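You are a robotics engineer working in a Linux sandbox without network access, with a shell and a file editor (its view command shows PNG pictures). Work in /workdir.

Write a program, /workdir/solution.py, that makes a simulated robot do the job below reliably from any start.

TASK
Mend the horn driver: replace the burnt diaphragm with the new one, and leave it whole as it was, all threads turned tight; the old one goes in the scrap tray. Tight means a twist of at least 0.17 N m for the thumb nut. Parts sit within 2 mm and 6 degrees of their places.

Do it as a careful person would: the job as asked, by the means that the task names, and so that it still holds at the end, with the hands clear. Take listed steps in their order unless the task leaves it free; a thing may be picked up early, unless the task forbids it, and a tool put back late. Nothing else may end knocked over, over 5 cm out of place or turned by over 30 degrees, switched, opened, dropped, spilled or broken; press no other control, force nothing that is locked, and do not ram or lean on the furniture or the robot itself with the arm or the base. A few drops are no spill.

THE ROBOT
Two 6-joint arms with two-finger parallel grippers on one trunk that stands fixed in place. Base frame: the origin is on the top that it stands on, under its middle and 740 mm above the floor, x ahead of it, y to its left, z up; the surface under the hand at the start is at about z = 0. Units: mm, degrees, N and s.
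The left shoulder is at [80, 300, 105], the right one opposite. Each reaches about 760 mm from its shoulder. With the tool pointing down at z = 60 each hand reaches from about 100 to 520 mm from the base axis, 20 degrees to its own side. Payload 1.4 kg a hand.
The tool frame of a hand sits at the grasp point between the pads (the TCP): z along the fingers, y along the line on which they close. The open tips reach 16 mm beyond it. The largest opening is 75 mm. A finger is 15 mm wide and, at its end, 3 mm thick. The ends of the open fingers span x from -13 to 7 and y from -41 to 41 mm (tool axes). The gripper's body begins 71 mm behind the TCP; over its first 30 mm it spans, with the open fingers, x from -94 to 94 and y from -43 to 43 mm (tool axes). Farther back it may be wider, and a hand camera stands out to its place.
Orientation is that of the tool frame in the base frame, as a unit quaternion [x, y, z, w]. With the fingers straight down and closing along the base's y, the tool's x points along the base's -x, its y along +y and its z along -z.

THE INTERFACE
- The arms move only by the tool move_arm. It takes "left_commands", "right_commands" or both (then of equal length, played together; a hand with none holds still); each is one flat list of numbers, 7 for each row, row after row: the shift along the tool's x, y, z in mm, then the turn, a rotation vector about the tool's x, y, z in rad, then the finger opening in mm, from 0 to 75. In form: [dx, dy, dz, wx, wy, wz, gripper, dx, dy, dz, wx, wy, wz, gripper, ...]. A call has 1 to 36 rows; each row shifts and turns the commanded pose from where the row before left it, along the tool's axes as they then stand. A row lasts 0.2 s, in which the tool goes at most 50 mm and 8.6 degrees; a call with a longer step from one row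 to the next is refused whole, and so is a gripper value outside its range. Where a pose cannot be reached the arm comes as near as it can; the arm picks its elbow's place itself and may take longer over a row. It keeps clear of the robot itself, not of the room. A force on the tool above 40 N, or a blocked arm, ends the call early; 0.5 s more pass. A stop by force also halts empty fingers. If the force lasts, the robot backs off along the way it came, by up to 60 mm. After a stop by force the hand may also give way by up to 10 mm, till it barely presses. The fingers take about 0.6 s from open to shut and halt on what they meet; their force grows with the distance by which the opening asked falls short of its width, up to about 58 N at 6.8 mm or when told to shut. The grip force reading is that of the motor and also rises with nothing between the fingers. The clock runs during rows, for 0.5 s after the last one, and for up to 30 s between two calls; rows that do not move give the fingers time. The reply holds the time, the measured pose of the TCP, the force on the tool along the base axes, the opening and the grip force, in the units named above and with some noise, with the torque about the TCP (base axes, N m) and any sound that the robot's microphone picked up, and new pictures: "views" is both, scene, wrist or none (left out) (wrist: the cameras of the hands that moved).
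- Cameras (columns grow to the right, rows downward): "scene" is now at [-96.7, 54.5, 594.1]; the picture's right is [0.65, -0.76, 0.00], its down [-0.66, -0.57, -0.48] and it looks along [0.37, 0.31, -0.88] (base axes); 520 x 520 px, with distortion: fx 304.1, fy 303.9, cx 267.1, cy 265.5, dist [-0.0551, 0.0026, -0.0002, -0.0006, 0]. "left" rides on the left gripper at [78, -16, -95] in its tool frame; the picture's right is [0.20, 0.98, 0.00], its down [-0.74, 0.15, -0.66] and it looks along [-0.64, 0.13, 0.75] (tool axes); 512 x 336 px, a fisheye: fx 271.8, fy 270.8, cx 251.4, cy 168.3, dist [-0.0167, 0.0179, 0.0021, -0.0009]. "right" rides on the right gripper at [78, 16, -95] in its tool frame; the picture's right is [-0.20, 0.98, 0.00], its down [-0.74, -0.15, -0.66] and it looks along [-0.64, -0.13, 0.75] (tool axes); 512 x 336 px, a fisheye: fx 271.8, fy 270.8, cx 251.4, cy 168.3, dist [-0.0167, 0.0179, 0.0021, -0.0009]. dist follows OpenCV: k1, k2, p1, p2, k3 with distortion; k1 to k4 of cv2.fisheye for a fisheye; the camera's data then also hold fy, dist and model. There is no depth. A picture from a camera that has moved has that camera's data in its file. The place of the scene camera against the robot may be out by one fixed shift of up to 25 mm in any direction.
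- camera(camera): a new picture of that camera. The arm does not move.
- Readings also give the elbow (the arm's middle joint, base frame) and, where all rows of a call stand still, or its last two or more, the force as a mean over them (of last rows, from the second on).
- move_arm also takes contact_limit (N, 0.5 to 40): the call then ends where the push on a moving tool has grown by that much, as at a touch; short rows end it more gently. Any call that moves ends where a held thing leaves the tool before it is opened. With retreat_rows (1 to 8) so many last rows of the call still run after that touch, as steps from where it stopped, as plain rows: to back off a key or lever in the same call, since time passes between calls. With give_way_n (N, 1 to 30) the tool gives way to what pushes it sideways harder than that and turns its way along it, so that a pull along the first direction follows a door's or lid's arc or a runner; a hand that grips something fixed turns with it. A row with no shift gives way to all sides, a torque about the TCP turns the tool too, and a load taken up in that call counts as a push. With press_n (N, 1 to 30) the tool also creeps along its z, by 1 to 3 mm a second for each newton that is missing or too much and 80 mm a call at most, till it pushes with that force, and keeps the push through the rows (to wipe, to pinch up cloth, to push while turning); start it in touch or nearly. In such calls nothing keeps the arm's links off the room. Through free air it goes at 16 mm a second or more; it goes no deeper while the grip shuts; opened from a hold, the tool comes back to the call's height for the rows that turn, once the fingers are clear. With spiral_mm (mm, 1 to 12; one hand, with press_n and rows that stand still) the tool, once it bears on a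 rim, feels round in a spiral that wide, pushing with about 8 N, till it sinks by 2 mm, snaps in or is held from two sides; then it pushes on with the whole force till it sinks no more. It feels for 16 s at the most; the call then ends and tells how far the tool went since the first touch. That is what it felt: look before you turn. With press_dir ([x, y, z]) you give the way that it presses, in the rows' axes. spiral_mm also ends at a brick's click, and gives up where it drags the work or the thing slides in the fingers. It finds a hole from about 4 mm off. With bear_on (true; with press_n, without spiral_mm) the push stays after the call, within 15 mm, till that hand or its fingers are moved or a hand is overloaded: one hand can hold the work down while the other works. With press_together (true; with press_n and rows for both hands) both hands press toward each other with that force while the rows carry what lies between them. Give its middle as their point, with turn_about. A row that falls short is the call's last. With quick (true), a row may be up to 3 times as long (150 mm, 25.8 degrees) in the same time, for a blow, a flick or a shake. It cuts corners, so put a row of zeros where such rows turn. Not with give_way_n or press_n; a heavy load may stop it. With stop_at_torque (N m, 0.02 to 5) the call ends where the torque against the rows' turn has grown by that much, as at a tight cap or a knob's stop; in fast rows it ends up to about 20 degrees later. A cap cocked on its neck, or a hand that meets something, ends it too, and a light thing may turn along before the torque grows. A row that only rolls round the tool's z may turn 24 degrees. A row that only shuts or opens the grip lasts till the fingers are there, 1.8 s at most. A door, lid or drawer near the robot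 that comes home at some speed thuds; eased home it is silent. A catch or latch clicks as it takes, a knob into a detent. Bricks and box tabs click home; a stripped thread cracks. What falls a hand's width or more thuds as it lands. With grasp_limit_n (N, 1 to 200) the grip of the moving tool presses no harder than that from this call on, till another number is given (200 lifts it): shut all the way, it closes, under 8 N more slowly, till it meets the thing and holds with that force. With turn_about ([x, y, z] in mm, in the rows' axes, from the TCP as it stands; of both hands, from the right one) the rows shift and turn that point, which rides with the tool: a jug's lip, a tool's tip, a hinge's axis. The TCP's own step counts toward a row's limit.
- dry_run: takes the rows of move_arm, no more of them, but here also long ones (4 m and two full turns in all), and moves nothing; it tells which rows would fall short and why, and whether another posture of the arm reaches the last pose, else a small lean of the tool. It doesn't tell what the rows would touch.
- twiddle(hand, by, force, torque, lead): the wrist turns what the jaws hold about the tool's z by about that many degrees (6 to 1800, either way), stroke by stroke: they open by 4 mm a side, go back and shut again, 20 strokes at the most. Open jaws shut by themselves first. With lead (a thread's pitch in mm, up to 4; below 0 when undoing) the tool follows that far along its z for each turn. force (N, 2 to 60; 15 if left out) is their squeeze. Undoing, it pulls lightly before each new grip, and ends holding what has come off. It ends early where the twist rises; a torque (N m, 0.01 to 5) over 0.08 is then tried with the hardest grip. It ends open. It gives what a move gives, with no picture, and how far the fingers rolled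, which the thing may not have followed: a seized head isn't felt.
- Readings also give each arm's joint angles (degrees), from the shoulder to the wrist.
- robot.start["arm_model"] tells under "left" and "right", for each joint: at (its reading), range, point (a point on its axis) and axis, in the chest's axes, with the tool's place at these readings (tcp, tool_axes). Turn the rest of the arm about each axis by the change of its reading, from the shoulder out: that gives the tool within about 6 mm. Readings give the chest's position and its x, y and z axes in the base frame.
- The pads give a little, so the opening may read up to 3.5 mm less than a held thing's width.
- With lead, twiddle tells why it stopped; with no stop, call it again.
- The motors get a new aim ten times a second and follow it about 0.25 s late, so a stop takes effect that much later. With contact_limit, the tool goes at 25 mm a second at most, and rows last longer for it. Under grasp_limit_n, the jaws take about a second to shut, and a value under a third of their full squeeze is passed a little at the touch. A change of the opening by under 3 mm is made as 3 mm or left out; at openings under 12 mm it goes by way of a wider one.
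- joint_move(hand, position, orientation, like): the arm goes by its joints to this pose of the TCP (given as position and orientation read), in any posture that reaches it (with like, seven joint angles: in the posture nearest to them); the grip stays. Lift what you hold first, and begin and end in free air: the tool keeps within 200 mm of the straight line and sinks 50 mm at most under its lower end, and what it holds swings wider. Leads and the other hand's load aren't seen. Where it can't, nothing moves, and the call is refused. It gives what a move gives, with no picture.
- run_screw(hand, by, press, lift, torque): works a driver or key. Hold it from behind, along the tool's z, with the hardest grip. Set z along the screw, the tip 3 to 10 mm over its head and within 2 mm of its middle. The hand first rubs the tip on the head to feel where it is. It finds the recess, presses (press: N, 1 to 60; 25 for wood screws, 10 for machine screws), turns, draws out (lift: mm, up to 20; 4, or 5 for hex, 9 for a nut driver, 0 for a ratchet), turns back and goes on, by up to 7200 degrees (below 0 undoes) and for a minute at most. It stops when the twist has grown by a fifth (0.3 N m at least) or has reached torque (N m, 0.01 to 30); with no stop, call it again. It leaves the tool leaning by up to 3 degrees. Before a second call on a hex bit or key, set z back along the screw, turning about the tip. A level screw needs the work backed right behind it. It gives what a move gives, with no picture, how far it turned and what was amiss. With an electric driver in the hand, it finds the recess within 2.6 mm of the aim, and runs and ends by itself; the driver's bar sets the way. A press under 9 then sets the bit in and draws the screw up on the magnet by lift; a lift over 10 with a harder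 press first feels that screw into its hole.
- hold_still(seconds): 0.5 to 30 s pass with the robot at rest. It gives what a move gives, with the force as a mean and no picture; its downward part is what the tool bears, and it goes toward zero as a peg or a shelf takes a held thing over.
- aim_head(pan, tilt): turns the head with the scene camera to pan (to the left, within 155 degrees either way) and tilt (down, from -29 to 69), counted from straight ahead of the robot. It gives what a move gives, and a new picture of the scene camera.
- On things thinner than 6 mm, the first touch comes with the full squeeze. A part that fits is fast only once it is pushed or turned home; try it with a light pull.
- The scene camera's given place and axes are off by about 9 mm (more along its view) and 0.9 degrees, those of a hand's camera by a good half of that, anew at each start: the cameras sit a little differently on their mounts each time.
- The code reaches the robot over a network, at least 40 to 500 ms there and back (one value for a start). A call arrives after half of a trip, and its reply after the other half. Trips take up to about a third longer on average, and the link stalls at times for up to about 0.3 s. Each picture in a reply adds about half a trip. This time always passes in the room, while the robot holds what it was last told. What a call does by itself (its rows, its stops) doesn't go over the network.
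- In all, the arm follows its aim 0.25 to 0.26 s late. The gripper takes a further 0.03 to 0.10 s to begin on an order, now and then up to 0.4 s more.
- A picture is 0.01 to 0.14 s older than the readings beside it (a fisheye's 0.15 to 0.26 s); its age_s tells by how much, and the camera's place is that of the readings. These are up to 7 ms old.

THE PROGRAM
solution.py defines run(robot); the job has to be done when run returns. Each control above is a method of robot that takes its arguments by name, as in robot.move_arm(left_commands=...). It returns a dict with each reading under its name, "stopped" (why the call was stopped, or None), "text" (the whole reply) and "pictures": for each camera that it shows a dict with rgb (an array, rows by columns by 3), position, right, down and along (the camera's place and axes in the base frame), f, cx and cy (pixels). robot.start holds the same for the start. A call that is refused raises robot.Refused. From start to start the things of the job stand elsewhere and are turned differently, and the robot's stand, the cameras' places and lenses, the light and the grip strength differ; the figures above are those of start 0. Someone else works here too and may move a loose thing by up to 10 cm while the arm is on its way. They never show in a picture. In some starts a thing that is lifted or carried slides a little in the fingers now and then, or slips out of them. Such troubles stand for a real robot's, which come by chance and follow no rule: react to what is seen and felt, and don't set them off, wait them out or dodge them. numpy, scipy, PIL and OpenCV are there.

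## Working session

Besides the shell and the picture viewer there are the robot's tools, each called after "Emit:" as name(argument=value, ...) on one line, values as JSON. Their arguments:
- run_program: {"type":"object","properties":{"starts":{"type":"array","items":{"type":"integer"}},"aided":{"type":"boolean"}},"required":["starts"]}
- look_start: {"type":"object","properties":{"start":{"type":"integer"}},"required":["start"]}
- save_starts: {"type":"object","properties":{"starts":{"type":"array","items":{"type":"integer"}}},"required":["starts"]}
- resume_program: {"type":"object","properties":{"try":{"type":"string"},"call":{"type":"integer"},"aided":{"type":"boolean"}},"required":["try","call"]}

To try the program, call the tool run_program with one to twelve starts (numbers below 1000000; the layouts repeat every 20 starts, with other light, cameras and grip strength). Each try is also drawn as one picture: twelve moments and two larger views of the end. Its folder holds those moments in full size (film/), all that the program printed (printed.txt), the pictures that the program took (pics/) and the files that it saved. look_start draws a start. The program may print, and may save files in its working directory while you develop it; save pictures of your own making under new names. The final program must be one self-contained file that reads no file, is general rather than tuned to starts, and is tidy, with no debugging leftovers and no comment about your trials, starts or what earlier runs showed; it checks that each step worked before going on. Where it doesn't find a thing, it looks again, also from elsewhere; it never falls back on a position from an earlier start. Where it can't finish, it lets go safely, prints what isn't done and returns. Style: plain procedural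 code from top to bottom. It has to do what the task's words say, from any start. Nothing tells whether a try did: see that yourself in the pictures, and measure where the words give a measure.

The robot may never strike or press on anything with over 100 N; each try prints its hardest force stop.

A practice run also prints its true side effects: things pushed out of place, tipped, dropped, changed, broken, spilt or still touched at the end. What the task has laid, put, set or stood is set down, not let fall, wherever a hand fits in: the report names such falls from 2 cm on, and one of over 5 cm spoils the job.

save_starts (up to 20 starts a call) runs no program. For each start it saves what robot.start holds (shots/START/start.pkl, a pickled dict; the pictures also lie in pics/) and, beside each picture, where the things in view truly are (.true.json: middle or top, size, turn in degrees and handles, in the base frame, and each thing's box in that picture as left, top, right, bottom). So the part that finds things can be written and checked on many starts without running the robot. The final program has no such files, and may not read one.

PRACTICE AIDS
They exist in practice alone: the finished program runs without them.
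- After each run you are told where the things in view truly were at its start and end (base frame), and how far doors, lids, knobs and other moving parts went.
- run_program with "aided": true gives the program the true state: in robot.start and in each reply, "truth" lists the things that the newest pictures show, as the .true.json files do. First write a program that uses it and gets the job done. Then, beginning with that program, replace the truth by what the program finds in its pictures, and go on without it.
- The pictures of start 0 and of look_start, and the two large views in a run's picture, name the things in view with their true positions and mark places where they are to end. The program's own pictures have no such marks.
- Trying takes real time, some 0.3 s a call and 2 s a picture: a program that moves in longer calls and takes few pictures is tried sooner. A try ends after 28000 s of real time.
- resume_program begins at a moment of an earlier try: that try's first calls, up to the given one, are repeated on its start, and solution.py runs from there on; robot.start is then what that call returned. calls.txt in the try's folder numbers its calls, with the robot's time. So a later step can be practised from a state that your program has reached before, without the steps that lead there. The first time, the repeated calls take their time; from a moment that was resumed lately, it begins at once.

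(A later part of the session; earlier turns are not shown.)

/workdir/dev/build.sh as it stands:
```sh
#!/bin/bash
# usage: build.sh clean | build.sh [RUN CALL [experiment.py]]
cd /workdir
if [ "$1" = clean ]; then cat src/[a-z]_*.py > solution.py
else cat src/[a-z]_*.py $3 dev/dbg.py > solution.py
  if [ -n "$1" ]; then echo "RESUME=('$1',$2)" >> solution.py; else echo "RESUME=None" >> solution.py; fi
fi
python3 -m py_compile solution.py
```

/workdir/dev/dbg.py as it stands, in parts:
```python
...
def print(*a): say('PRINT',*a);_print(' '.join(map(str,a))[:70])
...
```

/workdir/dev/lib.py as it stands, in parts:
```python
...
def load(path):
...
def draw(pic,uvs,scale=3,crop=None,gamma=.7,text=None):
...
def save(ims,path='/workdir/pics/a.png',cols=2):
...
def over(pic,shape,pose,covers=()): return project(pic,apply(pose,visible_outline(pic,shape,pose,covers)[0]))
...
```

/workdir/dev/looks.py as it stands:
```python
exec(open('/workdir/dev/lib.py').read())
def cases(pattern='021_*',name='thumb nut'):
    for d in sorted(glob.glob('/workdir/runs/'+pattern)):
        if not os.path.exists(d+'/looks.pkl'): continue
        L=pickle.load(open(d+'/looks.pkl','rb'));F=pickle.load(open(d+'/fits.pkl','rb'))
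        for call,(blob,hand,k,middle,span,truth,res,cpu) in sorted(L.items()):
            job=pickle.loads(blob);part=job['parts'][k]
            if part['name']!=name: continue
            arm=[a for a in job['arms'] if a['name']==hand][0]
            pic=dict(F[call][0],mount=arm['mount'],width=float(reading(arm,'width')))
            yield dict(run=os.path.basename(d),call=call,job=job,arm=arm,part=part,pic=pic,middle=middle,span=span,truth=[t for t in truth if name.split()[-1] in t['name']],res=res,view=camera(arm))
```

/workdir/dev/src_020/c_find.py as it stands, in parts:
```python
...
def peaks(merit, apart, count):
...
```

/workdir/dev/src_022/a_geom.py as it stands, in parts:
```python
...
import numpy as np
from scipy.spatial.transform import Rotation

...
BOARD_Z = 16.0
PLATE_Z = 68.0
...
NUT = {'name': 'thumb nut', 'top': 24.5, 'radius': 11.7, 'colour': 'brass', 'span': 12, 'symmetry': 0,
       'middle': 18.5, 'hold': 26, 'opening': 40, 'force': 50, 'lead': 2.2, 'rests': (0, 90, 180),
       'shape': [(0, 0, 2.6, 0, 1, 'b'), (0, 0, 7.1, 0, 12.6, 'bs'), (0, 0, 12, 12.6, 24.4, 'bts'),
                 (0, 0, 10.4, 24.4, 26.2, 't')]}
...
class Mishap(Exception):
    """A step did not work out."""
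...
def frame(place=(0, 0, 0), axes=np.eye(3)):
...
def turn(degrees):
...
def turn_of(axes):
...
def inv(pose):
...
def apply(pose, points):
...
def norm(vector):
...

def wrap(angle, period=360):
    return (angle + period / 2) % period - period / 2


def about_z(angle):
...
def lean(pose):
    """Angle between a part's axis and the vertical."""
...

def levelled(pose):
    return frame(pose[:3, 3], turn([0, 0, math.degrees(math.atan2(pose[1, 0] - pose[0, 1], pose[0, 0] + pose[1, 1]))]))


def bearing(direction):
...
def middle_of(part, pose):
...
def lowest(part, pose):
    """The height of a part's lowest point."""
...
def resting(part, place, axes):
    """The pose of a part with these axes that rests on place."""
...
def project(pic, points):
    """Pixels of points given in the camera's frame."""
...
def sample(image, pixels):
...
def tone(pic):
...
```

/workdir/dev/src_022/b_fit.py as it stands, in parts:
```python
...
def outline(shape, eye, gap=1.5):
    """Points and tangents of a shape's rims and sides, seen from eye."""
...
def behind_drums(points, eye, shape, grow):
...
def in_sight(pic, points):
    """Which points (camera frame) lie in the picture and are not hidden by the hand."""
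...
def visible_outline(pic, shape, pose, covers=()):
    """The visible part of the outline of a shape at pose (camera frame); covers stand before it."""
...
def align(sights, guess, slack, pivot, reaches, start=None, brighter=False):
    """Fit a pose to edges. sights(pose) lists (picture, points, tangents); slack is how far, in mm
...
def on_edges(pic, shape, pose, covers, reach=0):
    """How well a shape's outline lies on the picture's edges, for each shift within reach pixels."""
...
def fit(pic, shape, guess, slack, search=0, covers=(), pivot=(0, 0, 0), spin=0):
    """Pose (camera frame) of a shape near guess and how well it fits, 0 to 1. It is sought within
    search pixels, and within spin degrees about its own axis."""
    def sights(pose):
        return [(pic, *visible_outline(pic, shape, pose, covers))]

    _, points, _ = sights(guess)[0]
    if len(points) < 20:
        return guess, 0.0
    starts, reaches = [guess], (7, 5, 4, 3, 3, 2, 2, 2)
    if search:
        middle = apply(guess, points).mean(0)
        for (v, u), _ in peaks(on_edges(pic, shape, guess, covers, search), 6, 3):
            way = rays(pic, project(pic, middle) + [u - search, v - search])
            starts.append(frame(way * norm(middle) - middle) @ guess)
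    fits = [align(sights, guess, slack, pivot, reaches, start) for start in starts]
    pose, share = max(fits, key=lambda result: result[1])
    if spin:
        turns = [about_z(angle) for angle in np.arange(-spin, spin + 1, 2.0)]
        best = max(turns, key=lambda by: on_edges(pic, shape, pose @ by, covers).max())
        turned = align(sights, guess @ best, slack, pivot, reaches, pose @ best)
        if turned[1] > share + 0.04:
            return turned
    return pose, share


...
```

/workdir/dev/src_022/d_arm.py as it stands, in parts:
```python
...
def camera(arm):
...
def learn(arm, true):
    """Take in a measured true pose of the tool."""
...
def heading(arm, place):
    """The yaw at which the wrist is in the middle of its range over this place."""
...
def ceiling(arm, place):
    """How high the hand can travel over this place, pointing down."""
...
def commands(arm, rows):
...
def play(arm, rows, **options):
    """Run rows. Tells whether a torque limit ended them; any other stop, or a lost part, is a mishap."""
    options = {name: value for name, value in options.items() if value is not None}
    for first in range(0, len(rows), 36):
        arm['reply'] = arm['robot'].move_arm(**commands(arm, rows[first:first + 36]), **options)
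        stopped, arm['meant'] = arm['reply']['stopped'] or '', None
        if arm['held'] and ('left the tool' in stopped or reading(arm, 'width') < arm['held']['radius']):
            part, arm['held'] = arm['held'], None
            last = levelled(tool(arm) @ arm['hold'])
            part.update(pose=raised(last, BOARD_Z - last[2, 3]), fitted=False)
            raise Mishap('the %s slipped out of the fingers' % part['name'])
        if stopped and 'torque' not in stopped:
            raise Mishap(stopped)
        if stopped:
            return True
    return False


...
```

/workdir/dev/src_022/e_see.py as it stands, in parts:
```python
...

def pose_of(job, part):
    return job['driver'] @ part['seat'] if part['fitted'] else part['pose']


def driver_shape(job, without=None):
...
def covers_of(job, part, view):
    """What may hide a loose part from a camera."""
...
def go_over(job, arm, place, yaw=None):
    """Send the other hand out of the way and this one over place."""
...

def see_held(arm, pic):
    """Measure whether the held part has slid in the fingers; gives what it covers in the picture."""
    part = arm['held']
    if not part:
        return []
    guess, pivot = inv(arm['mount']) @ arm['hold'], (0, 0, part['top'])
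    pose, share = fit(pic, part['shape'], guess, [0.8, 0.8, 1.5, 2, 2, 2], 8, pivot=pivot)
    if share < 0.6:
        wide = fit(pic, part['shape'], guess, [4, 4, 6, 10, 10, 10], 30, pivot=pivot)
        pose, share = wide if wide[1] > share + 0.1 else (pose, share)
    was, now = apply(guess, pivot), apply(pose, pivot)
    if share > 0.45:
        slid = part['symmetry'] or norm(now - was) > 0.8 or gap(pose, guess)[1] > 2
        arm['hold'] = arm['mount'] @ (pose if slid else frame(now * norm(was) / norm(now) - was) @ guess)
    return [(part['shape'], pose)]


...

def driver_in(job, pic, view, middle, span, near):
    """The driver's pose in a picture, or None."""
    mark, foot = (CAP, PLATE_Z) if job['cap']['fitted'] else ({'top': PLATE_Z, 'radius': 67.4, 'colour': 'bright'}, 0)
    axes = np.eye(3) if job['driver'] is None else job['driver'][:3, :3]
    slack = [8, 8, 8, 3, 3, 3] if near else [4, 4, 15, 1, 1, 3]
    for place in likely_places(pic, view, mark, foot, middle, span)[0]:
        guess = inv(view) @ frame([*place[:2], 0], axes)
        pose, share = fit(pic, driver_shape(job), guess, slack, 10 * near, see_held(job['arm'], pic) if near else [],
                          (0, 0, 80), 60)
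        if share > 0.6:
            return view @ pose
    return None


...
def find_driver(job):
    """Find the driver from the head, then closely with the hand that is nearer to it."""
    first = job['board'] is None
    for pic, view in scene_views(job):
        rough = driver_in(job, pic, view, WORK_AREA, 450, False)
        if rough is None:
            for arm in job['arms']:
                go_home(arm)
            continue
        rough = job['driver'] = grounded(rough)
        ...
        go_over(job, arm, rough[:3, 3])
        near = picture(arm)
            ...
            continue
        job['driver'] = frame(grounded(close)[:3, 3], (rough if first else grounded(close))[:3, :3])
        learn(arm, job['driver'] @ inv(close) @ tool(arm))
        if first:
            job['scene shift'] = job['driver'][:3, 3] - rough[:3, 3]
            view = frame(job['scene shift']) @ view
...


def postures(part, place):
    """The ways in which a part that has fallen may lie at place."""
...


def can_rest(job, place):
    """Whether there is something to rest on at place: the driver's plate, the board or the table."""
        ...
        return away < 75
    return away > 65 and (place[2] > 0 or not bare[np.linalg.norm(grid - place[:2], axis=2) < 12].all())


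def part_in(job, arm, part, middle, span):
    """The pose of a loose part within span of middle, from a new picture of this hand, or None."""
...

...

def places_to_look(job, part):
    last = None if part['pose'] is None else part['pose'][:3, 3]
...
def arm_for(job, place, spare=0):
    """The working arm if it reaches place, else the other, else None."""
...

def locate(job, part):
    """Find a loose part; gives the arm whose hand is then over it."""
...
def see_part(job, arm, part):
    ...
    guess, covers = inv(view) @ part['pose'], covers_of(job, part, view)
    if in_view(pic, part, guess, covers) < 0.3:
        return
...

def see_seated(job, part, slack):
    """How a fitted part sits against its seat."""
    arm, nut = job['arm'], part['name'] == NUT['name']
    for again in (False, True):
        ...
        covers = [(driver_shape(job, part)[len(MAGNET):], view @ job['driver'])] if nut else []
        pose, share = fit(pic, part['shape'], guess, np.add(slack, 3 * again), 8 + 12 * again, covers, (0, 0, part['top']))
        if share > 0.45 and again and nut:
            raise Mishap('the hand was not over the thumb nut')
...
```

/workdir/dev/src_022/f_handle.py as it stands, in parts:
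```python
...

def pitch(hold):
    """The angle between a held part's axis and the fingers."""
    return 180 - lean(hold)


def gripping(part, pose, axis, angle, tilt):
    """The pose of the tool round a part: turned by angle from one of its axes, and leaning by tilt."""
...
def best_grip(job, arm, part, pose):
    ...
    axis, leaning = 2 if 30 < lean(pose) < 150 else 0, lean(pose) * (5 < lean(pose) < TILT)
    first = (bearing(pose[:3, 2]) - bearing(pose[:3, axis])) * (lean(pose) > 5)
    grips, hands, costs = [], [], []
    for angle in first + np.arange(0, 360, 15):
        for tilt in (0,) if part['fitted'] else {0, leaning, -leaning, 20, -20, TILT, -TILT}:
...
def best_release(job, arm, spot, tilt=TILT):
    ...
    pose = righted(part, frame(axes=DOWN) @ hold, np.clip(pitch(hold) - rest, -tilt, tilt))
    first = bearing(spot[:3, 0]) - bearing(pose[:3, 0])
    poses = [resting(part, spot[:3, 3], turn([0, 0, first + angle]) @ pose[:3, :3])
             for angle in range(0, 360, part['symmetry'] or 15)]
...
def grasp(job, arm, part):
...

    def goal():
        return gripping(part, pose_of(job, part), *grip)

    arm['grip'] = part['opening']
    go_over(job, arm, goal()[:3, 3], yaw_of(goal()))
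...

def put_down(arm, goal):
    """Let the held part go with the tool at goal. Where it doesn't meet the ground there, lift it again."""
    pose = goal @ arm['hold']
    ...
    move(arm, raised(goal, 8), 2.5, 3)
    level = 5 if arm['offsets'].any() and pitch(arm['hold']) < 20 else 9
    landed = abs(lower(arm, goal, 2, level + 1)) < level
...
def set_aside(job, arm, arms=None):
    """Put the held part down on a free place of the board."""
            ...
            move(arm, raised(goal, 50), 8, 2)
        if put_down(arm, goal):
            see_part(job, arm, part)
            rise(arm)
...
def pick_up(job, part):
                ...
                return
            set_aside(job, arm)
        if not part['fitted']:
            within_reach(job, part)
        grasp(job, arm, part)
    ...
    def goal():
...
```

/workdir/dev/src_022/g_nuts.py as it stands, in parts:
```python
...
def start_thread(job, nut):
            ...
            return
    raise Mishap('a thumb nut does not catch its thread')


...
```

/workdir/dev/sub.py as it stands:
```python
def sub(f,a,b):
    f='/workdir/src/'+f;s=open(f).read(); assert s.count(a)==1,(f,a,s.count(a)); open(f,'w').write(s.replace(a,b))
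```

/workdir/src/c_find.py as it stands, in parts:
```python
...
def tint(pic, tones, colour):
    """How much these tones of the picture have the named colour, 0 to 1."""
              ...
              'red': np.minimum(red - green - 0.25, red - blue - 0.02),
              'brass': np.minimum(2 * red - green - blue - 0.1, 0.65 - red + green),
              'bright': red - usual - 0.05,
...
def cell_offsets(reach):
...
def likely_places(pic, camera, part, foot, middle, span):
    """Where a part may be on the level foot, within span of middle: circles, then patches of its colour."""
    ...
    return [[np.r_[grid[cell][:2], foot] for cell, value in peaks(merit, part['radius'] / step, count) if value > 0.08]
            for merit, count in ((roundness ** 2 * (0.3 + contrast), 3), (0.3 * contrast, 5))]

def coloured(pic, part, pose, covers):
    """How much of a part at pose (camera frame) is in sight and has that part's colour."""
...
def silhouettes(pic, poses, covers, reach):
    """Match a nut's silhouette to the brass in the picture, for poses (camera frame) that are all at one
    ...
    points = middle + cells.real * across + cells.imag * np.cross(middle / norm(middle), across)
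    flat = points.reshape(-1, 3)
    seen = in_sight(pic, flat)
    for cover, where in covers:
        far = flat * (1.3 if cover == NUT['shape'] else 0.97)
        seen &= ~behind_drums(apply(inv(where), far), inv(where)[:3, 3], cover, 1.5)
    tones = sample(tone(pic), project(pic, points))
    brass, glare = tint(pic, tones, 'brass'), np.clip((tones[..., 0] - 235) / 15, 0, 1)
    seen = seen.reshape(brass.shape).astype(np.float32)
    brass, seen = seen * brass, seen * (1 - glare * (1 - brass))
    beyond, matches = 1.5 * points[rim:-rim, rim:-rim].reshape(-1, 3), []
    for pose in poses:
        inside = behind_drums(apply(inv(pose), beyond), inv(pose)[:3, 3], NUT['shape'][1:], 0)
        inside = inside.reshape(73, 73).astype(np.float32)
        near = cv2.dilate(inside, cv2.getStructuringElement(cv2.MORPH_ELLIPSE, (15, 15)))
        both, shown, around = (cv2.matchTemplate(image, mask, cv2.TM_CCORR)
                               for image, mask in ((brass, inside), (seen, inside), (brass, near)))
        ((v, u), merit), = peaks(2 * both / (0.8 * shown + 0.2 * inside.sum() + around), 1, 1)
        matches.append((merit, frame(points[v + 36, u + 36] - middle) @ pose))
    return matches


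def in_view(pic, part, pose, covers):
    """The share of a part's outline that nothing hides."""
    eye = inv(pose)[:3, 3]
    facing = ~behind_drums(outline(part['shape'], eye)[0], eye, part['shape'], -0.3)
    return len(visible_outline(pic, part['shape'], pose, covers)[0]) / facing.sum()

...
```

View /workdir/pics/a.png

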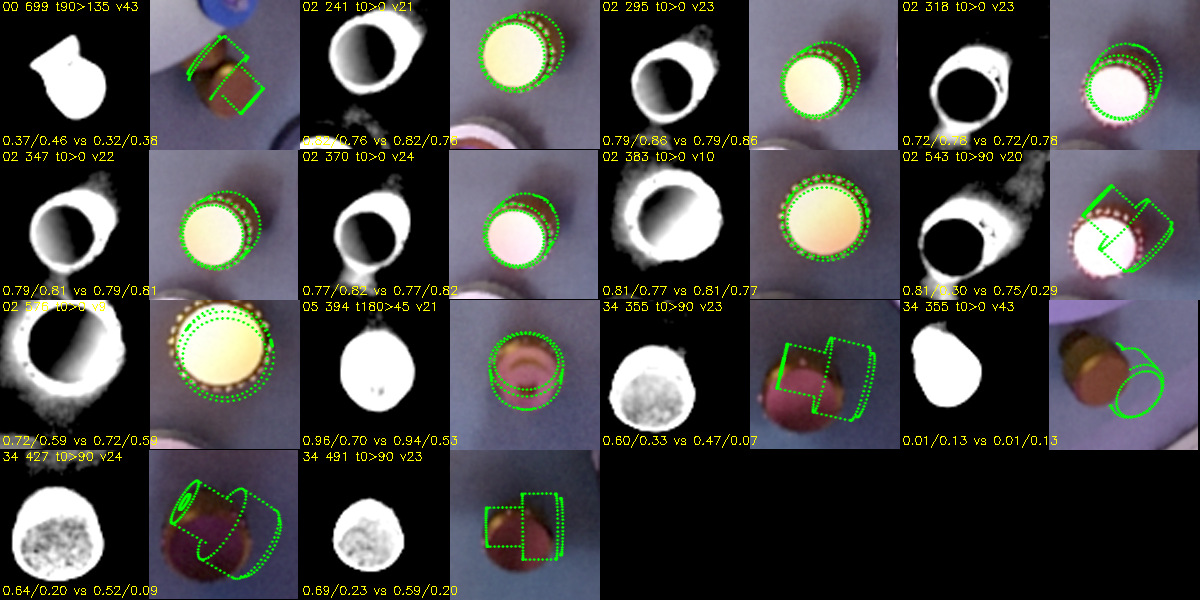

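```bash
cd /workdir && python3 - <<'E'
exec(open('dev/sub.py').read())
sub('a_geom.py',"from scipy.spatial","from scipy.ndimage import binary_fill_holes\nfrom scipy.spatial")
sub('c_find.py',"blue - 0.1, 0.65","blue - 0.12, 0.65")
sub('c_find.py',"""    tones = sample(tone(pic), project(pic, points))
    brass, glare = tint(pic, tones, 'brass'), np.clip((tones[..., 0] - 235) / 15, 0, 1)
    seen = seen.reshape(brass.shape).astype(np.float32)
    brass, seen = seen * brass, seen * (1 - glare * (1 - brass))
""","""    brass = tint(pic, sample(tone(pic), project(pic, points)), 'brass')
    seen = seen.reshape(brass.shape).astype(np.float32)
    brass = seen * np.maximum(brass, binary_fill_holes(brass > 0.6))
""")
sub('c_find.py','''def in_view(''','''def roughness(pic, pose):
    """How far the top of a nut at pose (camera frame) is from looking plain, 0 to 1."""
    spots = cell_offsets(7).ravel()
    spots = spots[np.abs(spots) < 7.5]
    points = apply(pose, np.c_[spots.real, spots.imag, np.full(len(spots), 26.2)])
    seen = in_sight(pic, points)
    if pose[:3, 2] @ points[0] > -0.5 * norm(points[0]) or seen.mean() < 0.6:
        return 0.3
    logs = np.log(sample(tone(pic), project(pic, points[seen])))
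    ramp = np.c_[np.ones(len(spots)), spots.real, spots.imag][seen]
    return float(np.clip(np.std(logs - ramp @ np.linalg.lstsq(ramp, logs, rcond=None)[0]) / 0.05 - 1, 0, 1))


def nut_among(pic, groups, covers, reach):
    """The pose (camera frame) in which a nut is seen, or None. Each group lists, for one place, the
    kinds of posture as (how unlikely it is, its poses)."""
    def sights(pose):
        return [(pic, *visible_outline(pic, NUT['shape'], pose, covers))]

    options, found = [], [(0.0, None)]
    for kinds in groups:
        matches = iter(silhouettes(pic, [pose for _, poses in kinds for pose in poses], covers, reach))
        options += [(*max(itertools.islice(matches, len(poses)), key=first), doubt) for doubt, poses in kinds]
    for match, guess, doubt in sorted(options, key=first, reverse=True)[:10]:
        if match > 0.8:
            pose, share = align(sights, guess, [2, 2, 3, 3, 3, 3], (0, 0, 14), (3, 2, 2))
            found.append((match + 0.15 * share - 0.1 * roughness(pic, pose) - doubt, pose))
    return max(found, key=first)[1]


def in_view(''')
sub('a_geom.py','''def wrap(''','''def first(items):
    return items[0]


def wrap(''')
sub('a_geom.py','''def levelled(''','''def between(pose, other):
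    """Angle between the axes of two parts."""
    return lean(inv(pose) @ other)


def levelled(''')
sub('b_fit.py',"""    pose, share = max(fits, key=lambda result: result[1])
    if spin""","""    pose, share = max(fits, key=lambda result: result[1])
    if spin""")
sub('f_handle.py',"""    first = (bearing(pose[:3, 2]) - bearing(pose[:3, axis])) * (lean(pose) > 5)""","""    start = (bearing(pose[:3, 2]) - bearing(pose[:3, axis])) * (lean(pose) > 5)""")
sub('f_handle.py',"for angle in first + np","for angle in start + np")
sub('f_handle.py',"    first = bearing(spot","    start = bearing(spot")
sub('f_handle.py',"[0, 0, first + angle]","[0, 0, start + angle]")
sub('e_see.py',"""    first = job['board'] is None""","""    fresh = job['board'] is None""")
sub('e_see.py',"(rough if first else","(rough if fresh else")
sub('e_see.py',"        if first:\n","        if fresh:\n")
sub('d_arm.py',"""    for first in range(0, len(rows), 36):
        arm['reply'] = arm['robot'].move_arm(**commands(arm, rows[first:first + 36]), **options)""","""    for start in range(0, len(rows), 36):
        arm['reply'] = arm['robot'].move_arm(**commands(arm, rows[start:start + 36]), **options)""")
s=open('src/e_see.py').read()
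a=s.index('def postures(');b=s.index('def can_rest(')
s=s[:a]+'''def postures(part, place, angle, step):
    """The ways in which a part may lie at place with its axis at this angle from the vertical."""
    return [resting(part, place, turn([0, 0, way]) @ turn([0, angle, 0]))
            for way in range(0, 360, step if angle % 180 else 360)]


'''+s[b:]
a=s.index('def part_in(');b=s.index('def places_to_look(')
s=s[:a]+'''def nut_at(job, pic, view, nut, places, reach):
    """The pose of a loose nut that a picture shows at one of these places, or None."""
    others = [pose_of(job, other)[:3, 3] for other in job['nuts'] if other is not nut]
    groups = [[(doubt, [inv(view) @ pose for pose in postures(nut, place, angle, step)])
               for angle, step, doubt in ((0, 0, 0), (90, 10, 0), (180, 0, 0), (45, 30, 0.06), (135, 30, 0.06))]
              for place in places if all(norm(place - other) > 15 for other in others)]
    pose = nut_among(pic, groups, covers_of(job, nut, view), reach)
    return None if pose is None else view @ pose


def part_in(job, arm, part, middle, span):
    """The pose of a loose part within span of middle, from a new picture of this hand, or None."""
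    pic = picture(arm)
    view = camera(arm)
    covers = covers_of(job, part, view)

    def judged(guess, slack):
        pose, share = fit(pic, part['shape'], guess, slack, 12, covers, (0, 0, part['top']), part['symmetry'] / 2)
        if coloured(pic, part, pose, covers) < 0.2:
            return 0.0, None
        steady = min(abs(lean(view @ pose) - angle) for angle in part['rests']) < 8
        return share * min(1.0, 0.4 + in_view(pic, part, pose, covers)) + 0.05 * steady, view @ pose

    levels = [likely_places(pic, view, part, foot, middle, span) for foot in (BOARD_Z, 0.0, PLATE_Z)]
    circles, patches = ([place for level in levels for place in level[k] if can_rest(job, place)] for k in (0, 1))
    if is_nut(part):
        return nut_at(job, pic, view, part, patches, 12)
    found = [(0.65, None)]
    for place in circles:
        found.append(judged(inv(view) @ frame(place), [5, 5, 4, 3, 3, 3]))
        if found[-1][0] > 0.85:
            return found[-1][1]
    guesses = [inv(view) @ pose for place in circles + patches for angle in range(0, max(part['rests'][-1], 60) + 1, 30)
               for pose in postures(part, place, angle, 30)]
    guesses = [guess for guess in guesses if coloured(pic, part, guess, covers) > 0.12]
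    guesses.sort(key=lambda guess: -on_edges(pic, part['shape'], guess, covers, 12).max())
    found += [judged(guess, [8, 8, 8, 12, 12, 3]) for guess in guesses[:12]]
    return max(found, key=first)[1]


'''+s[b:]
s=s.replace("part['name'] == NUT['name']","is_nut(part)")
s=s.replace('''def pose_of(''','''def is_nut(part):
    return part['name'] == NUT['name']


def pose_of(''')
s=s.replace('''    return away > 65 and (''','''    return away > 65 and arm_for(job, place, -40) and (''')
open('src/e_see.py','w').write(s)
for f in ('f_handle','z_main'):
    s=open('src/%s.py'%f).read().replace("part['name'] == NUT['name']","is_nut(part)");open('src/%s.py'%f,'w').write(s)
sub('c_find.py',"(0.3 * contrast, 5))]","(0.3 * contrast, 5 + 5 * (step < 2)))]")
E
cat > /tmp/d7.py <<'E'
exec(open('/workdir/dev/looks.py').read())
import time,collections
C=collections.Counter();tiles=[];t0=time.time();seen=set();n=0
for c in cases(sys.argv[1]):
    job,view,pic,part=c['job'],c['view'],c['pic'],c['part']
    key=(c['run'],tuple(np.round(view[:3,3]/15)),str(c['truth']))
    if key in seen: continue
    seen.add(key);n+=1
    picture=lambda arm:pic
    r=part_in(job,c['arm'],part,c['middle'],c['span'])
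    off=job['driver'][:3,3]-[285,305 if job['driver'][1,3]>200 else 105,0]
    others=[middle_of(o,pose_of(job,o)) for o in job['nuts'] if o is not part]
    T=[dict(t,c=np.array(t['centre'])+off) for t in c['truth']];T=[t for t in T if all(norm(t['c']-o)>14 for o in others)]
    covers=covers_of(job,part,view)
    vis=[t for t in T if np.abs(t['c']-c['middle'])[:2].max()<c['span'] and in_view(pic,NUT,inv(view)@frame(t['c']-[0,0,13]),covers)>.7]
    if r is None: k='missed' if vis else 'none';P=vis[0]['c'] if vis else None
    else:
        P=apply(r,[0,0,13]);t=min(T,key=lambda t:norm(t['c']-P),default=None)
        k='false' if t is None or norm(t['c']-P)>25 else 'level' if abs(t['c'][2]-P[2])>8 else 'ok' if abs(t['tilt']-lean(r))<20 else 'lean'
    C[k]+=1
    if k not in('ok','none'):
        u,v=project(pic,apply(inv(view),P));u=np.clip(u,34,478);v=np.clip(v,34,302)
        a=draw(pic,[(over(pic,NUT['shape'],inv(view)@r,covers),(0,255,0))] if r is not None else [],2.2,(u-34,v-34,u+34,v+34))
        cv2.putText(a,'%s %d %s'%(c['run'][-2:],c['call'],k),(2,10),0,.4,(255,255,0));tiles.append(a)
        if r is not None: cv2.putText(a,'%d,%d,%d l%d'%(*P,lean(r)),(2,144),0,.4,(255,255,0))
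print(C,(time.time()-t0)/n)
if tiles: save(tiles[:40],cols=8)
E
timeout 570 python3 /tmp/d7.py '021_*'
```

```text
Counter({'ok': 78, 'none': 50, 'false': 34, 'lean': 1}) 1.1700207996953484
```

View /workdir/pics/a.png

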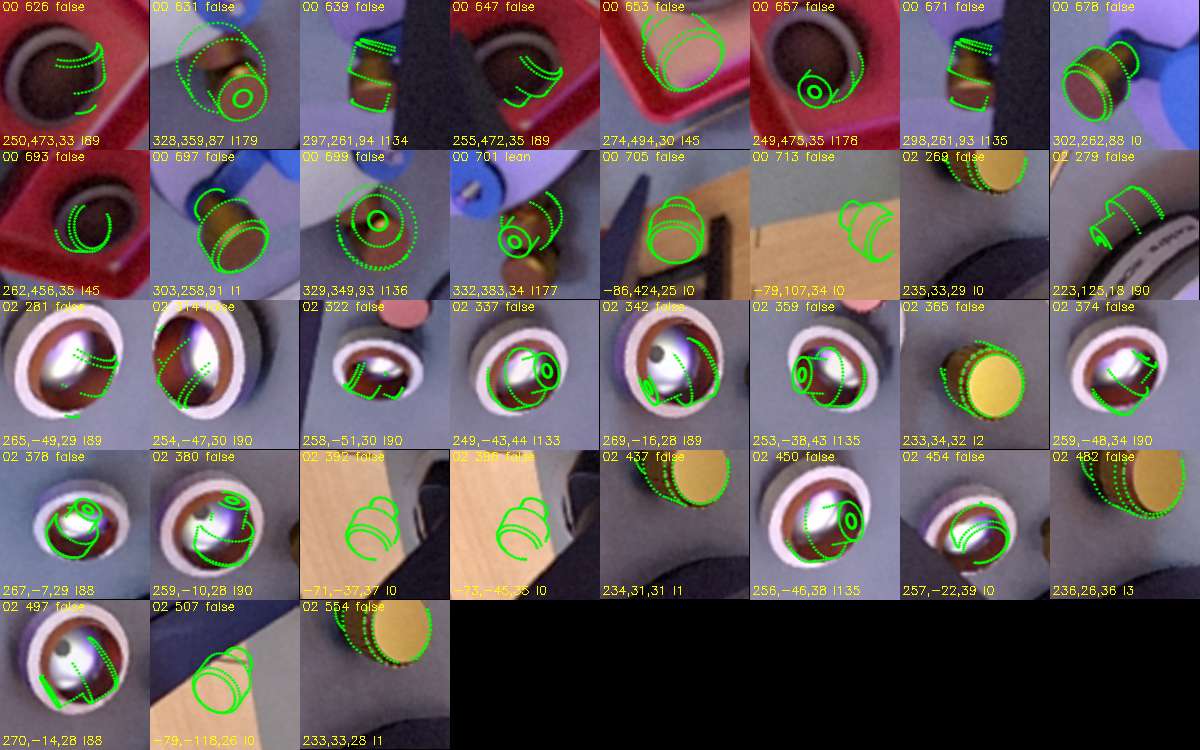

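```bash
cd /workdir && python3 - <<'E'
exec(open('dev/sub.py').read())
s=open('src/c_find.py').read()
a=s.index("    flat = points.reshape(-1, 3)\n    seen = in_sight(pic, flat)");b=s.index('def roughness')
s=s[:a]+'''    flat = points.reshape(-1, 3)
    seen = in_sight(pic, flat)
    brass = tint(pic, sample(tone(pic), project(pic, points)), 'brass')
    brass = np.maximum(brass, binary_fill_holes(brass > 0.6)).ravel() * seen
    for cover, where in covers:
        another = cover == NUT['shape']
        clear = ~behind_drums(apply(inv(where), flat * (1.3 if another else 0.97)), inv(where)[:3, 3], cover, 1.5)
        seen, brass = seen & clear, brass * clear if another else brass
    seen, brass = (image.reshape(points.shape[:2]).astype(np.float32) for image in (seen, brass))
    beyond, matches = 1.5 * points[rim:-rim, rim:-rim].reshape(-1, 3), []
    for pose in poses:
        inside = behind_drums(apply(inv(pose), beyond), inv(pose)[:3, 3], NUT['shape'][1:], 0)
        inside = inside.reshape(73, 73).astype(np.float32)
        border = cv2.dilate(inside, cv2.getStructuringElement(cv2.MORPH_ELLIPSE, (17, 17))) - inside
        both, shown, spilt = (cv2.matchTemplate(image, mask, cv2.TM_CCORR)
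                              for image, mask in ((brass * seen, inside), (seen, inside), (brass, border)))
        ((v, u), merit), = peaks(2 * both / (0.7 * shown + 0.3 * inside.sum() + both + spilt), 1, 1)
        matches.append((merit, frame(points[v + 36, u + 36] - middle) @ pose))
    return matches


'''+s[b:]
s=s.replace("""            found.append((match + 0.15 * share - 0.1 * roughness(pic, pose) - doubt, pose))""","""            found.append((match + 0.15 * share - 0.1 * roughness(pic, pose) - doubt, pose))""").replace("found = [], [(0.0, None)]","found = [], [(0.85, None)]")
open('src/c_find.py','w').write(s)
sub('e_see.py',"    pic = picture(arm)\n    view = camera(arm)\n    covers = covers_of(job, part, view)\n\n    def judged","    pic = picture(arm)\n    glimpse_driver(job, arm, pic)\n    view = camera(arm)\n    covers = covers_of(job, part, view)\n\n    def judged")
sub('e_see.py',"def driver_in(",'''def glimpse_driver(job, arm, pic):
    """Where a picture happens to show the driver well, learn from it where the hand is."""
    guess, shape = inv(camera(arm)) @ job['driver'], driver_shape(job)
    if in_view(pic, shape, guess, []) > 0.4:
        pose, share = fit(pic, shape, guess, [8, 8, 4, 1, 1, 1.5], 30, pivot=(0, 0, 80))
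        if share > 0.65:
            learn(arm, job['driver'] @ inv(pose) @ inv(arm['mount']))


def driver_in(''')
sub('e_see.py',"in_view(pic, part, pose, covers)","in_view(pic, part['shape'], pose, covers)")
sub('e_see.py',"in_view(pic, part, guess, covers)","in_view(pic, part['shape'], guess, covers)")
sub('c_find.py','''def in_view(pic, part, pose, covers):
    """The share of a part's outline that nothing hides."""
    eye = inv(pose)[:3, 3]
    facing = ~behind_drums(outline(part['shape'], eye)[0], eye, part['shape'], -0.3)
    return len(visible_outline(pic, part['shape'], pose, covers)[0]) / facing.sum()''','''def in_view(pic, shape, pose, covers):
    """The share of a shape's outline that nothing hides."""
    eye = inv(pose)[:3, 3]
    facing = ~behind_drums(outline(shape, eye)[0], eye, shape, -0.3)
    return len(visible_outline(pic, shape, pose, covers)[0]) / facing.sum()''')
sub('e_see.py',"return away > 65 and arm_for(job, place, -40) and (","return away > 65 and place[0] > 40 and arm_for(job, place, -40) and (")
s=open('/tmp/d7.py').read().replace("in_view(pic,NUT,","in_view(pic,NUT['shape'],").replace("    off=job","    view=camera(c['arm']);off=job")
s=s.replace("    C[k]+=1","    C[k]+=1;SC[k].append(LAST[0])").replace("C=coll","SC=collections.defaultdict(list);LAST=[0];_max=max\ndef max(*a,**k):\n    r=_max(*a,**k)\n    if isinstance(a[0],list) and a[0] and isinstance(a[0][0],tuple) and a[0][0][1] is None: LAST[0]=_max([x[0] for x in a[0][1:]],default=0)\n    return r\nC=coll").replace("print(C,","print({k:np.round(np.percentile(v,[0,10,50,90,100]),2).tolist() for k,v in SC.items()});print(C,")
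open('/tmp/d7.py','w').write(s)
E
timeout 570 python3 /tmp/d7.py '021_*'
```

```text
{'none': [0.0, 0.0, 0.0, 0.82, 0.85], 'ok': [0.89, 0.97, 1.04, 1.09, 1.1], 'false': [0.85, 0.86, 0.89, 0.96, 0.98], 'lean': [0.88, 0.89, 0.9, 0.93, 0.94], 'level': [0.9, 0.9, 0.92, 0.93, 0.93], 'missed': [0.85, 0.85, 0.85, 0.85, 0.85]}
Counter({'ok': 76, 'none': 73, 'false': 8, 'lean': 3, 'level': 2, 'missed': 1}) 1.3059544490158923
```

View /workdir/pics/a.png

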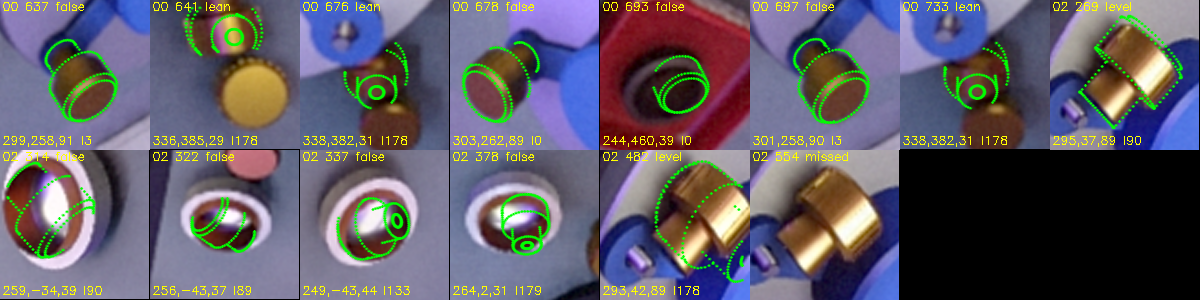

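```bash
cd /workdir && python3 - <<'E'
exec(open('dev/sub.py').read())
sub('c_find.py',"[(0.85, None)]","[(0.91, None)]")
sub('e_see.py',"""    others = [pose_of(job, other)[:3, 3] for other in job['nuts'] if other is not nut]
""","""    others = [other for other in job['parts'] if other is not nut and pose_of(job, other) is not None]

    def vacant(point):
        return all(norm(point - middle_of(other, pose_of(job, other))) > other['radius'] + 6 for other in others)

""")
sub('e_see.py',"""              for place in places if all(norm(place - other) > 15 for other in others)]
    pose = nut_among(pic, groups, covers_of(job, nut, view), reach)
    return None if pose is None else view @ pose
""","""              for place in places]
    poses = [view @ pose for pose in nuts_among(pic, groups, covers_of(job, nut, view), reach)]
    return next((pose for pose in poses if vacant(middle_of(nut, pose))), None)
""")
sub('c_find.py','''def nut_among(pic, groups, covers, reach):
    """The pose (camera frame) in which a nut is seen, or None. Each group lists, for one place, the
    kinds of posture as (how unlikely it is, its poses)."""''','''def nuts_among(pic, groups, covers, reach):
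    """The poses (camera frame) in which a nut is seen, the best first. Each group lists, for one place,
    the kinds of posture as (how unlikely it is, its poses)."""''')
sub('c_find.py',"found = [], [(0.91, None)]","found = [], []")
sub('c_find.py',"    return max(found, key=first)[1]","    return [pose for merit, pose in sorted(found, key=first, reverse=True) if merit > 0.91]")
sub('c_find.py',"reverse=True)[:10]","reverse=True)[:16]")
sub('e_see.py','''def see_held(''','''def turned_nut(arm, pic):
    """The hold of a nut that is not upright in the fingers, or was not; else None."""
    middle = middle_of(NUT, arm['hold']) * [1, 0, 1]
    turns = [turn([0, angle, 0]) for angle in range(0, 360, 10)] + [turn([90, 0, 0]), turn([-90, 0, 0])]
    holds = [frame(middle - axes[:, 2] * NUT['middle'], axes) for axes in turns]
    kinds = [(0.03 * (between(hold, arm['hold']) > 20), [inv(arm['mount']) @ hold]) for hold in holds]
    for pose in nuts_among(pic, [kinds], [], 12)[:1]:
        if max(pitch(arm['mount'] @ pose), pitch(arm['hold'])) > 20:
            return arm['mount'] @ pose
    return None


def see_held(''')
sub('e_see.py',"""    if share < 0.6:
        wide = fit(""","""    if is_nut(part) and (share < 0.6 or pitch(arm['hold']) > 20 or roughness(pic, pose) > 0.5):
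        hold = turned_nut(arm, pic)
        if hold is not None:
            arm['hold'] = hold
            return [(part['shape'], inv(arm['mount']) @ hold)]
    if share < 0.6:
        wide = fit(""")
s=open('src/f_handle.py').read();p='''def pitch(hold):
    """The angle between a held part's axis and the fingers."""
    return 180 - lean(hold)


'''
open('src/f_handle.py','w').write(s.replace(p,''));sub('a_geom.py','def levelled(',p+'def levelled(')
s=open('src/e_see.py').read()
a=s.index('def locate(');b=s.index('def see_seated(')
s=s[:a]+'''def look_for(job, part, place, likely):
    """Look for a loose part round place, from three sides if it is likely there, and note its pose.
    Gives the arm that saw it, or None."""
    arm = arm_for(job, place, -25 * likely)
    if not arm:
        return None
    way = place[:2] - arm['base']
    stand = arm['base'] + way * np.clip(norm(way), 130, 420 if likely else 360) / norm(way)
    for wrist in (0, 70, -70) if likely else (0,):
        go_over(job, arm, stand, heading(arm, stand) + wrist)
        pose = part_in(job, arm, part, place, 130)
        if pose is not None:
            turned = turn_of((inv(pose) @ part['pose'])[:3, :3])[2] if part['symmetry'] else 0
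            part['pose'] = pose @ about_z(turned - wrap(turned, part['symmetry'] or 360))
            return arm
    return None


def locate(job, part):
    """Find a loose part; gives the arm whose hand is then over it."""
    tried, last = [], part['pose']
    for place in places_to_look(job, part):
        if any(norm(place[:2] - there[:2]) < 25 for there in tried):
            continue
        likely = last is not None and not tried
        tried.append(place)
        for _ in range(3):
            arm = look_for(job, part, place, likely)
            if not arm:
                break
            if norm(part['pose'][:2, 3] - place[:2]) < 40 and ceiling(arm, part['pose'][:3, 3]) >= 50:
                return arm
            place, likely = part['pose'][:3, 3], True
    part['pose'] = last
    raise Mishap('the %s was not found' % part['name'])


def see_part(job, arm, part):
    """Take a picture and correct the pose of a loose part under the hand."""
    pic = picture(arm)
    view, was = camera(arm), part['pose']
    guess, covers = inv(view) @ was, covers_of(job, part, view)
    shown = in_view(pic, part['shape'], guess, covers)
    if is_nut(part) and shown > 0.7:
        pose = nut_at(job, pic, view, part, [np.r_[middle_of(part, was)[:2], lowest(part, was)]], 14)
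        if pose is not None and max(lean(pose), lean(was)) > 30:
            part['pose'] = pose
            if between(pose, was) > 30:
                raise Mishap('the thumb nut lies another way')
            return
    if shown < (0.7 if is_nut(part) and lean(was) > 30 else 0.3):
        return
    slack = [5, 5, 2, 3, 3, 2] if lean(was) < 45 else [5, 5, 4, 5, 5, 2]
    pose, share = fit(pic, part['shape'], guess, slack, 16, covers, (0, 0, part['top']), 4 * bool(part['symmetry']))
    if share < 0.5:
        raise Mishap('the %s is not where it was' % part['name'])
    part['pose'] = view @ pose


'''+s[b:]
open('src/e_see.py','w').write(s)
sub('f_handle.py','''def put_down(arm, goal):
    """Let the held part go with the tool at goal. Where it doesn't meet the ground there, lift it again."""''','''def put_down(arm, goal, anyhow=False):
    """Let the held part go with the tool at goal. Where it doesn't meet the ground there, lift it again,
    unless it is to be let go anyhow, at any touch."""''')
sub('f_handle.py',"    level = 5 if arm","    level = 25 if anyhow else 5 if arm")
sub('f_handle.py',"if put_down(arm, goal):\n            see_part","if put_down(arm, goal, misses > 1):\n            see_part")
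sub('f_handle.py',"""    def goal():
        return job['driver'] @ part['seat'] @ about_z(0""","""    def goal():
        if pitch(arm['hold']) > 18:
            raise Mishap('the %s has turned in the fingers' % part['name'])
        return job['driver'] @ part['seat'] @ about_z(0""")
sub('g_nuts.py',"""            return
    raise Mishap('a thumb nut does not catch""","""            return
    set_aside(job, arm)
    raise Mishap('a thumb nut does not catch""")
E
dev/build.sh; python3 dev/lint.py
cat > /tmp/d8.py <<'E'
exec(open('/workdir/dev/lib.py').read())
import collections
C=collections.Counter();tiles=[]
for d in sorted(glob.glob('/workdir/runs/02[01]_*')):
    F=pickle.load(open(d+'/fits.pkl','rb'))
    for call,(pic,fits) in sorted(F.items()):
        for f in fits[:1]:
            if f[0]==NUT['shape'] and list(f[5])==[.8,.8,1.5,2,2,2]:
                arm={'held':NUT,'mount':pic['mount'],'hold':pic['mount']@f[1]};pic=dict(pic)
                trig=f[3]<.6 or pitch(arm['hold'])>20 or roughness(pic,f[2])>.5
                if not trig: C[d[-12:],'fine']+=1;continue
                if C[d[-12:],'turned']>12 and call%4: continue
                h=turned_nut(arm,pic);C[d[-12:],'same' if h is None else 'turned']+=1
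                if h is not None and C[d[-12:],'turned']%4==1 or h is None and C[d[-12:],'same']%6==1:
                    pose=f[2] if h is None else inv(pic['mount'])@h;u,v=project(pic,apply(pose,[0,0,14]))
                    a=draw(pic,[(over(pic,NUT['shape'],pose),(0,255,0))],1.5,(u-50,v-50,u+50,v+50))
                    cv2.putText(a,'%s %d q%.2f'%(d[-4:],call,f[3]),(2,10),0,.4,(255,255,0));cv2.putText(a,'p%d>%s'%(pitch(arm['hold']),'-' if h is None else int(pitch(h))),(2,144),0,.4,(255,255,0));tiles.append(a)
print({k:v for k,v in C.items() if k[1]!='fine'},sum(v for k,v in C.items() if k[1]=='fine'));save(tiles[:40],cols=8)
E
timeout 570 python3 /tmp/d8.py
```

```text
unused [] long [989]
{('21_start1000', 'same'): 9, ('21_start1000', 'turned'): 19, ('21_start1002', 'same'): 1, ('21_start1005', 'turned'): 22, ('21_start1005', 'same'): 15, ('21_start1011', 'same'): 4, ('21_start1011', 'turned'): 8} 113
```

View /workdir/pics/a.png

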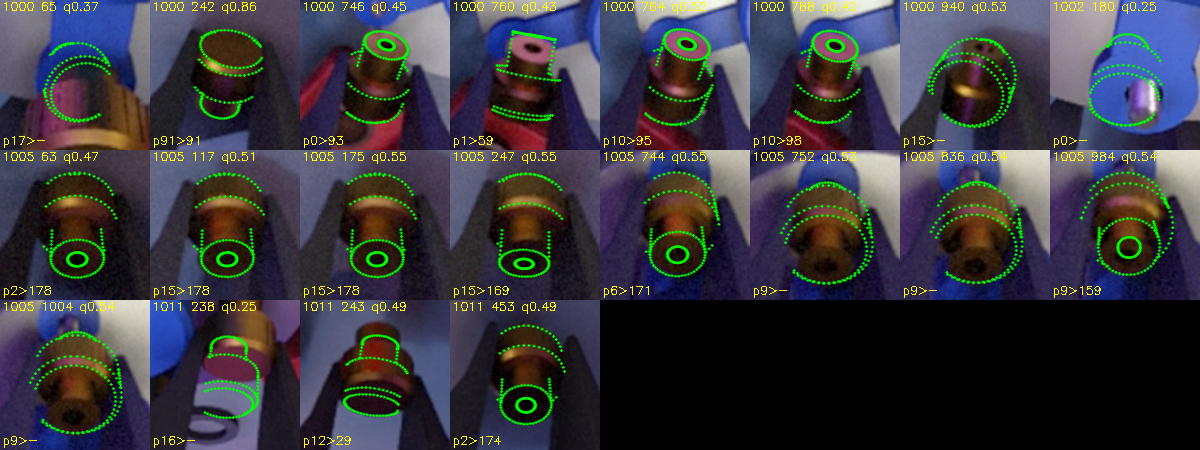

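```bash
cd /workdir && sed -n 989p solution.py; python3 - <<'E'
exec(open('dev/sub.py').read())
sub('e_see.py',"""        pose, share = fit(pic, part['shape'], guess, np.add(slack, 3 * again), 8 + 12 * again, covers, (0, 0, part['top']))""","""        pose, share = fit(pic, part['shape'], guess, np.add(slack, 3 * again), 8 + 12 * again, covers,
                          (0, 0, part['top']))""")
E
dev/build.sh; python3 dev/lint.py
cp /tmp/d7.py dev/eval_looks.py; cp /tmp/d8.py dev/eval_held.py
```

```text
    return away > 65 and place[0] > 40 and arm_for(job, place, -40) and (place[2] > 0 or not bare[np.linalg.norm(grid - place[:2], axis=2) < 12].all())
unused [] long [989]
```

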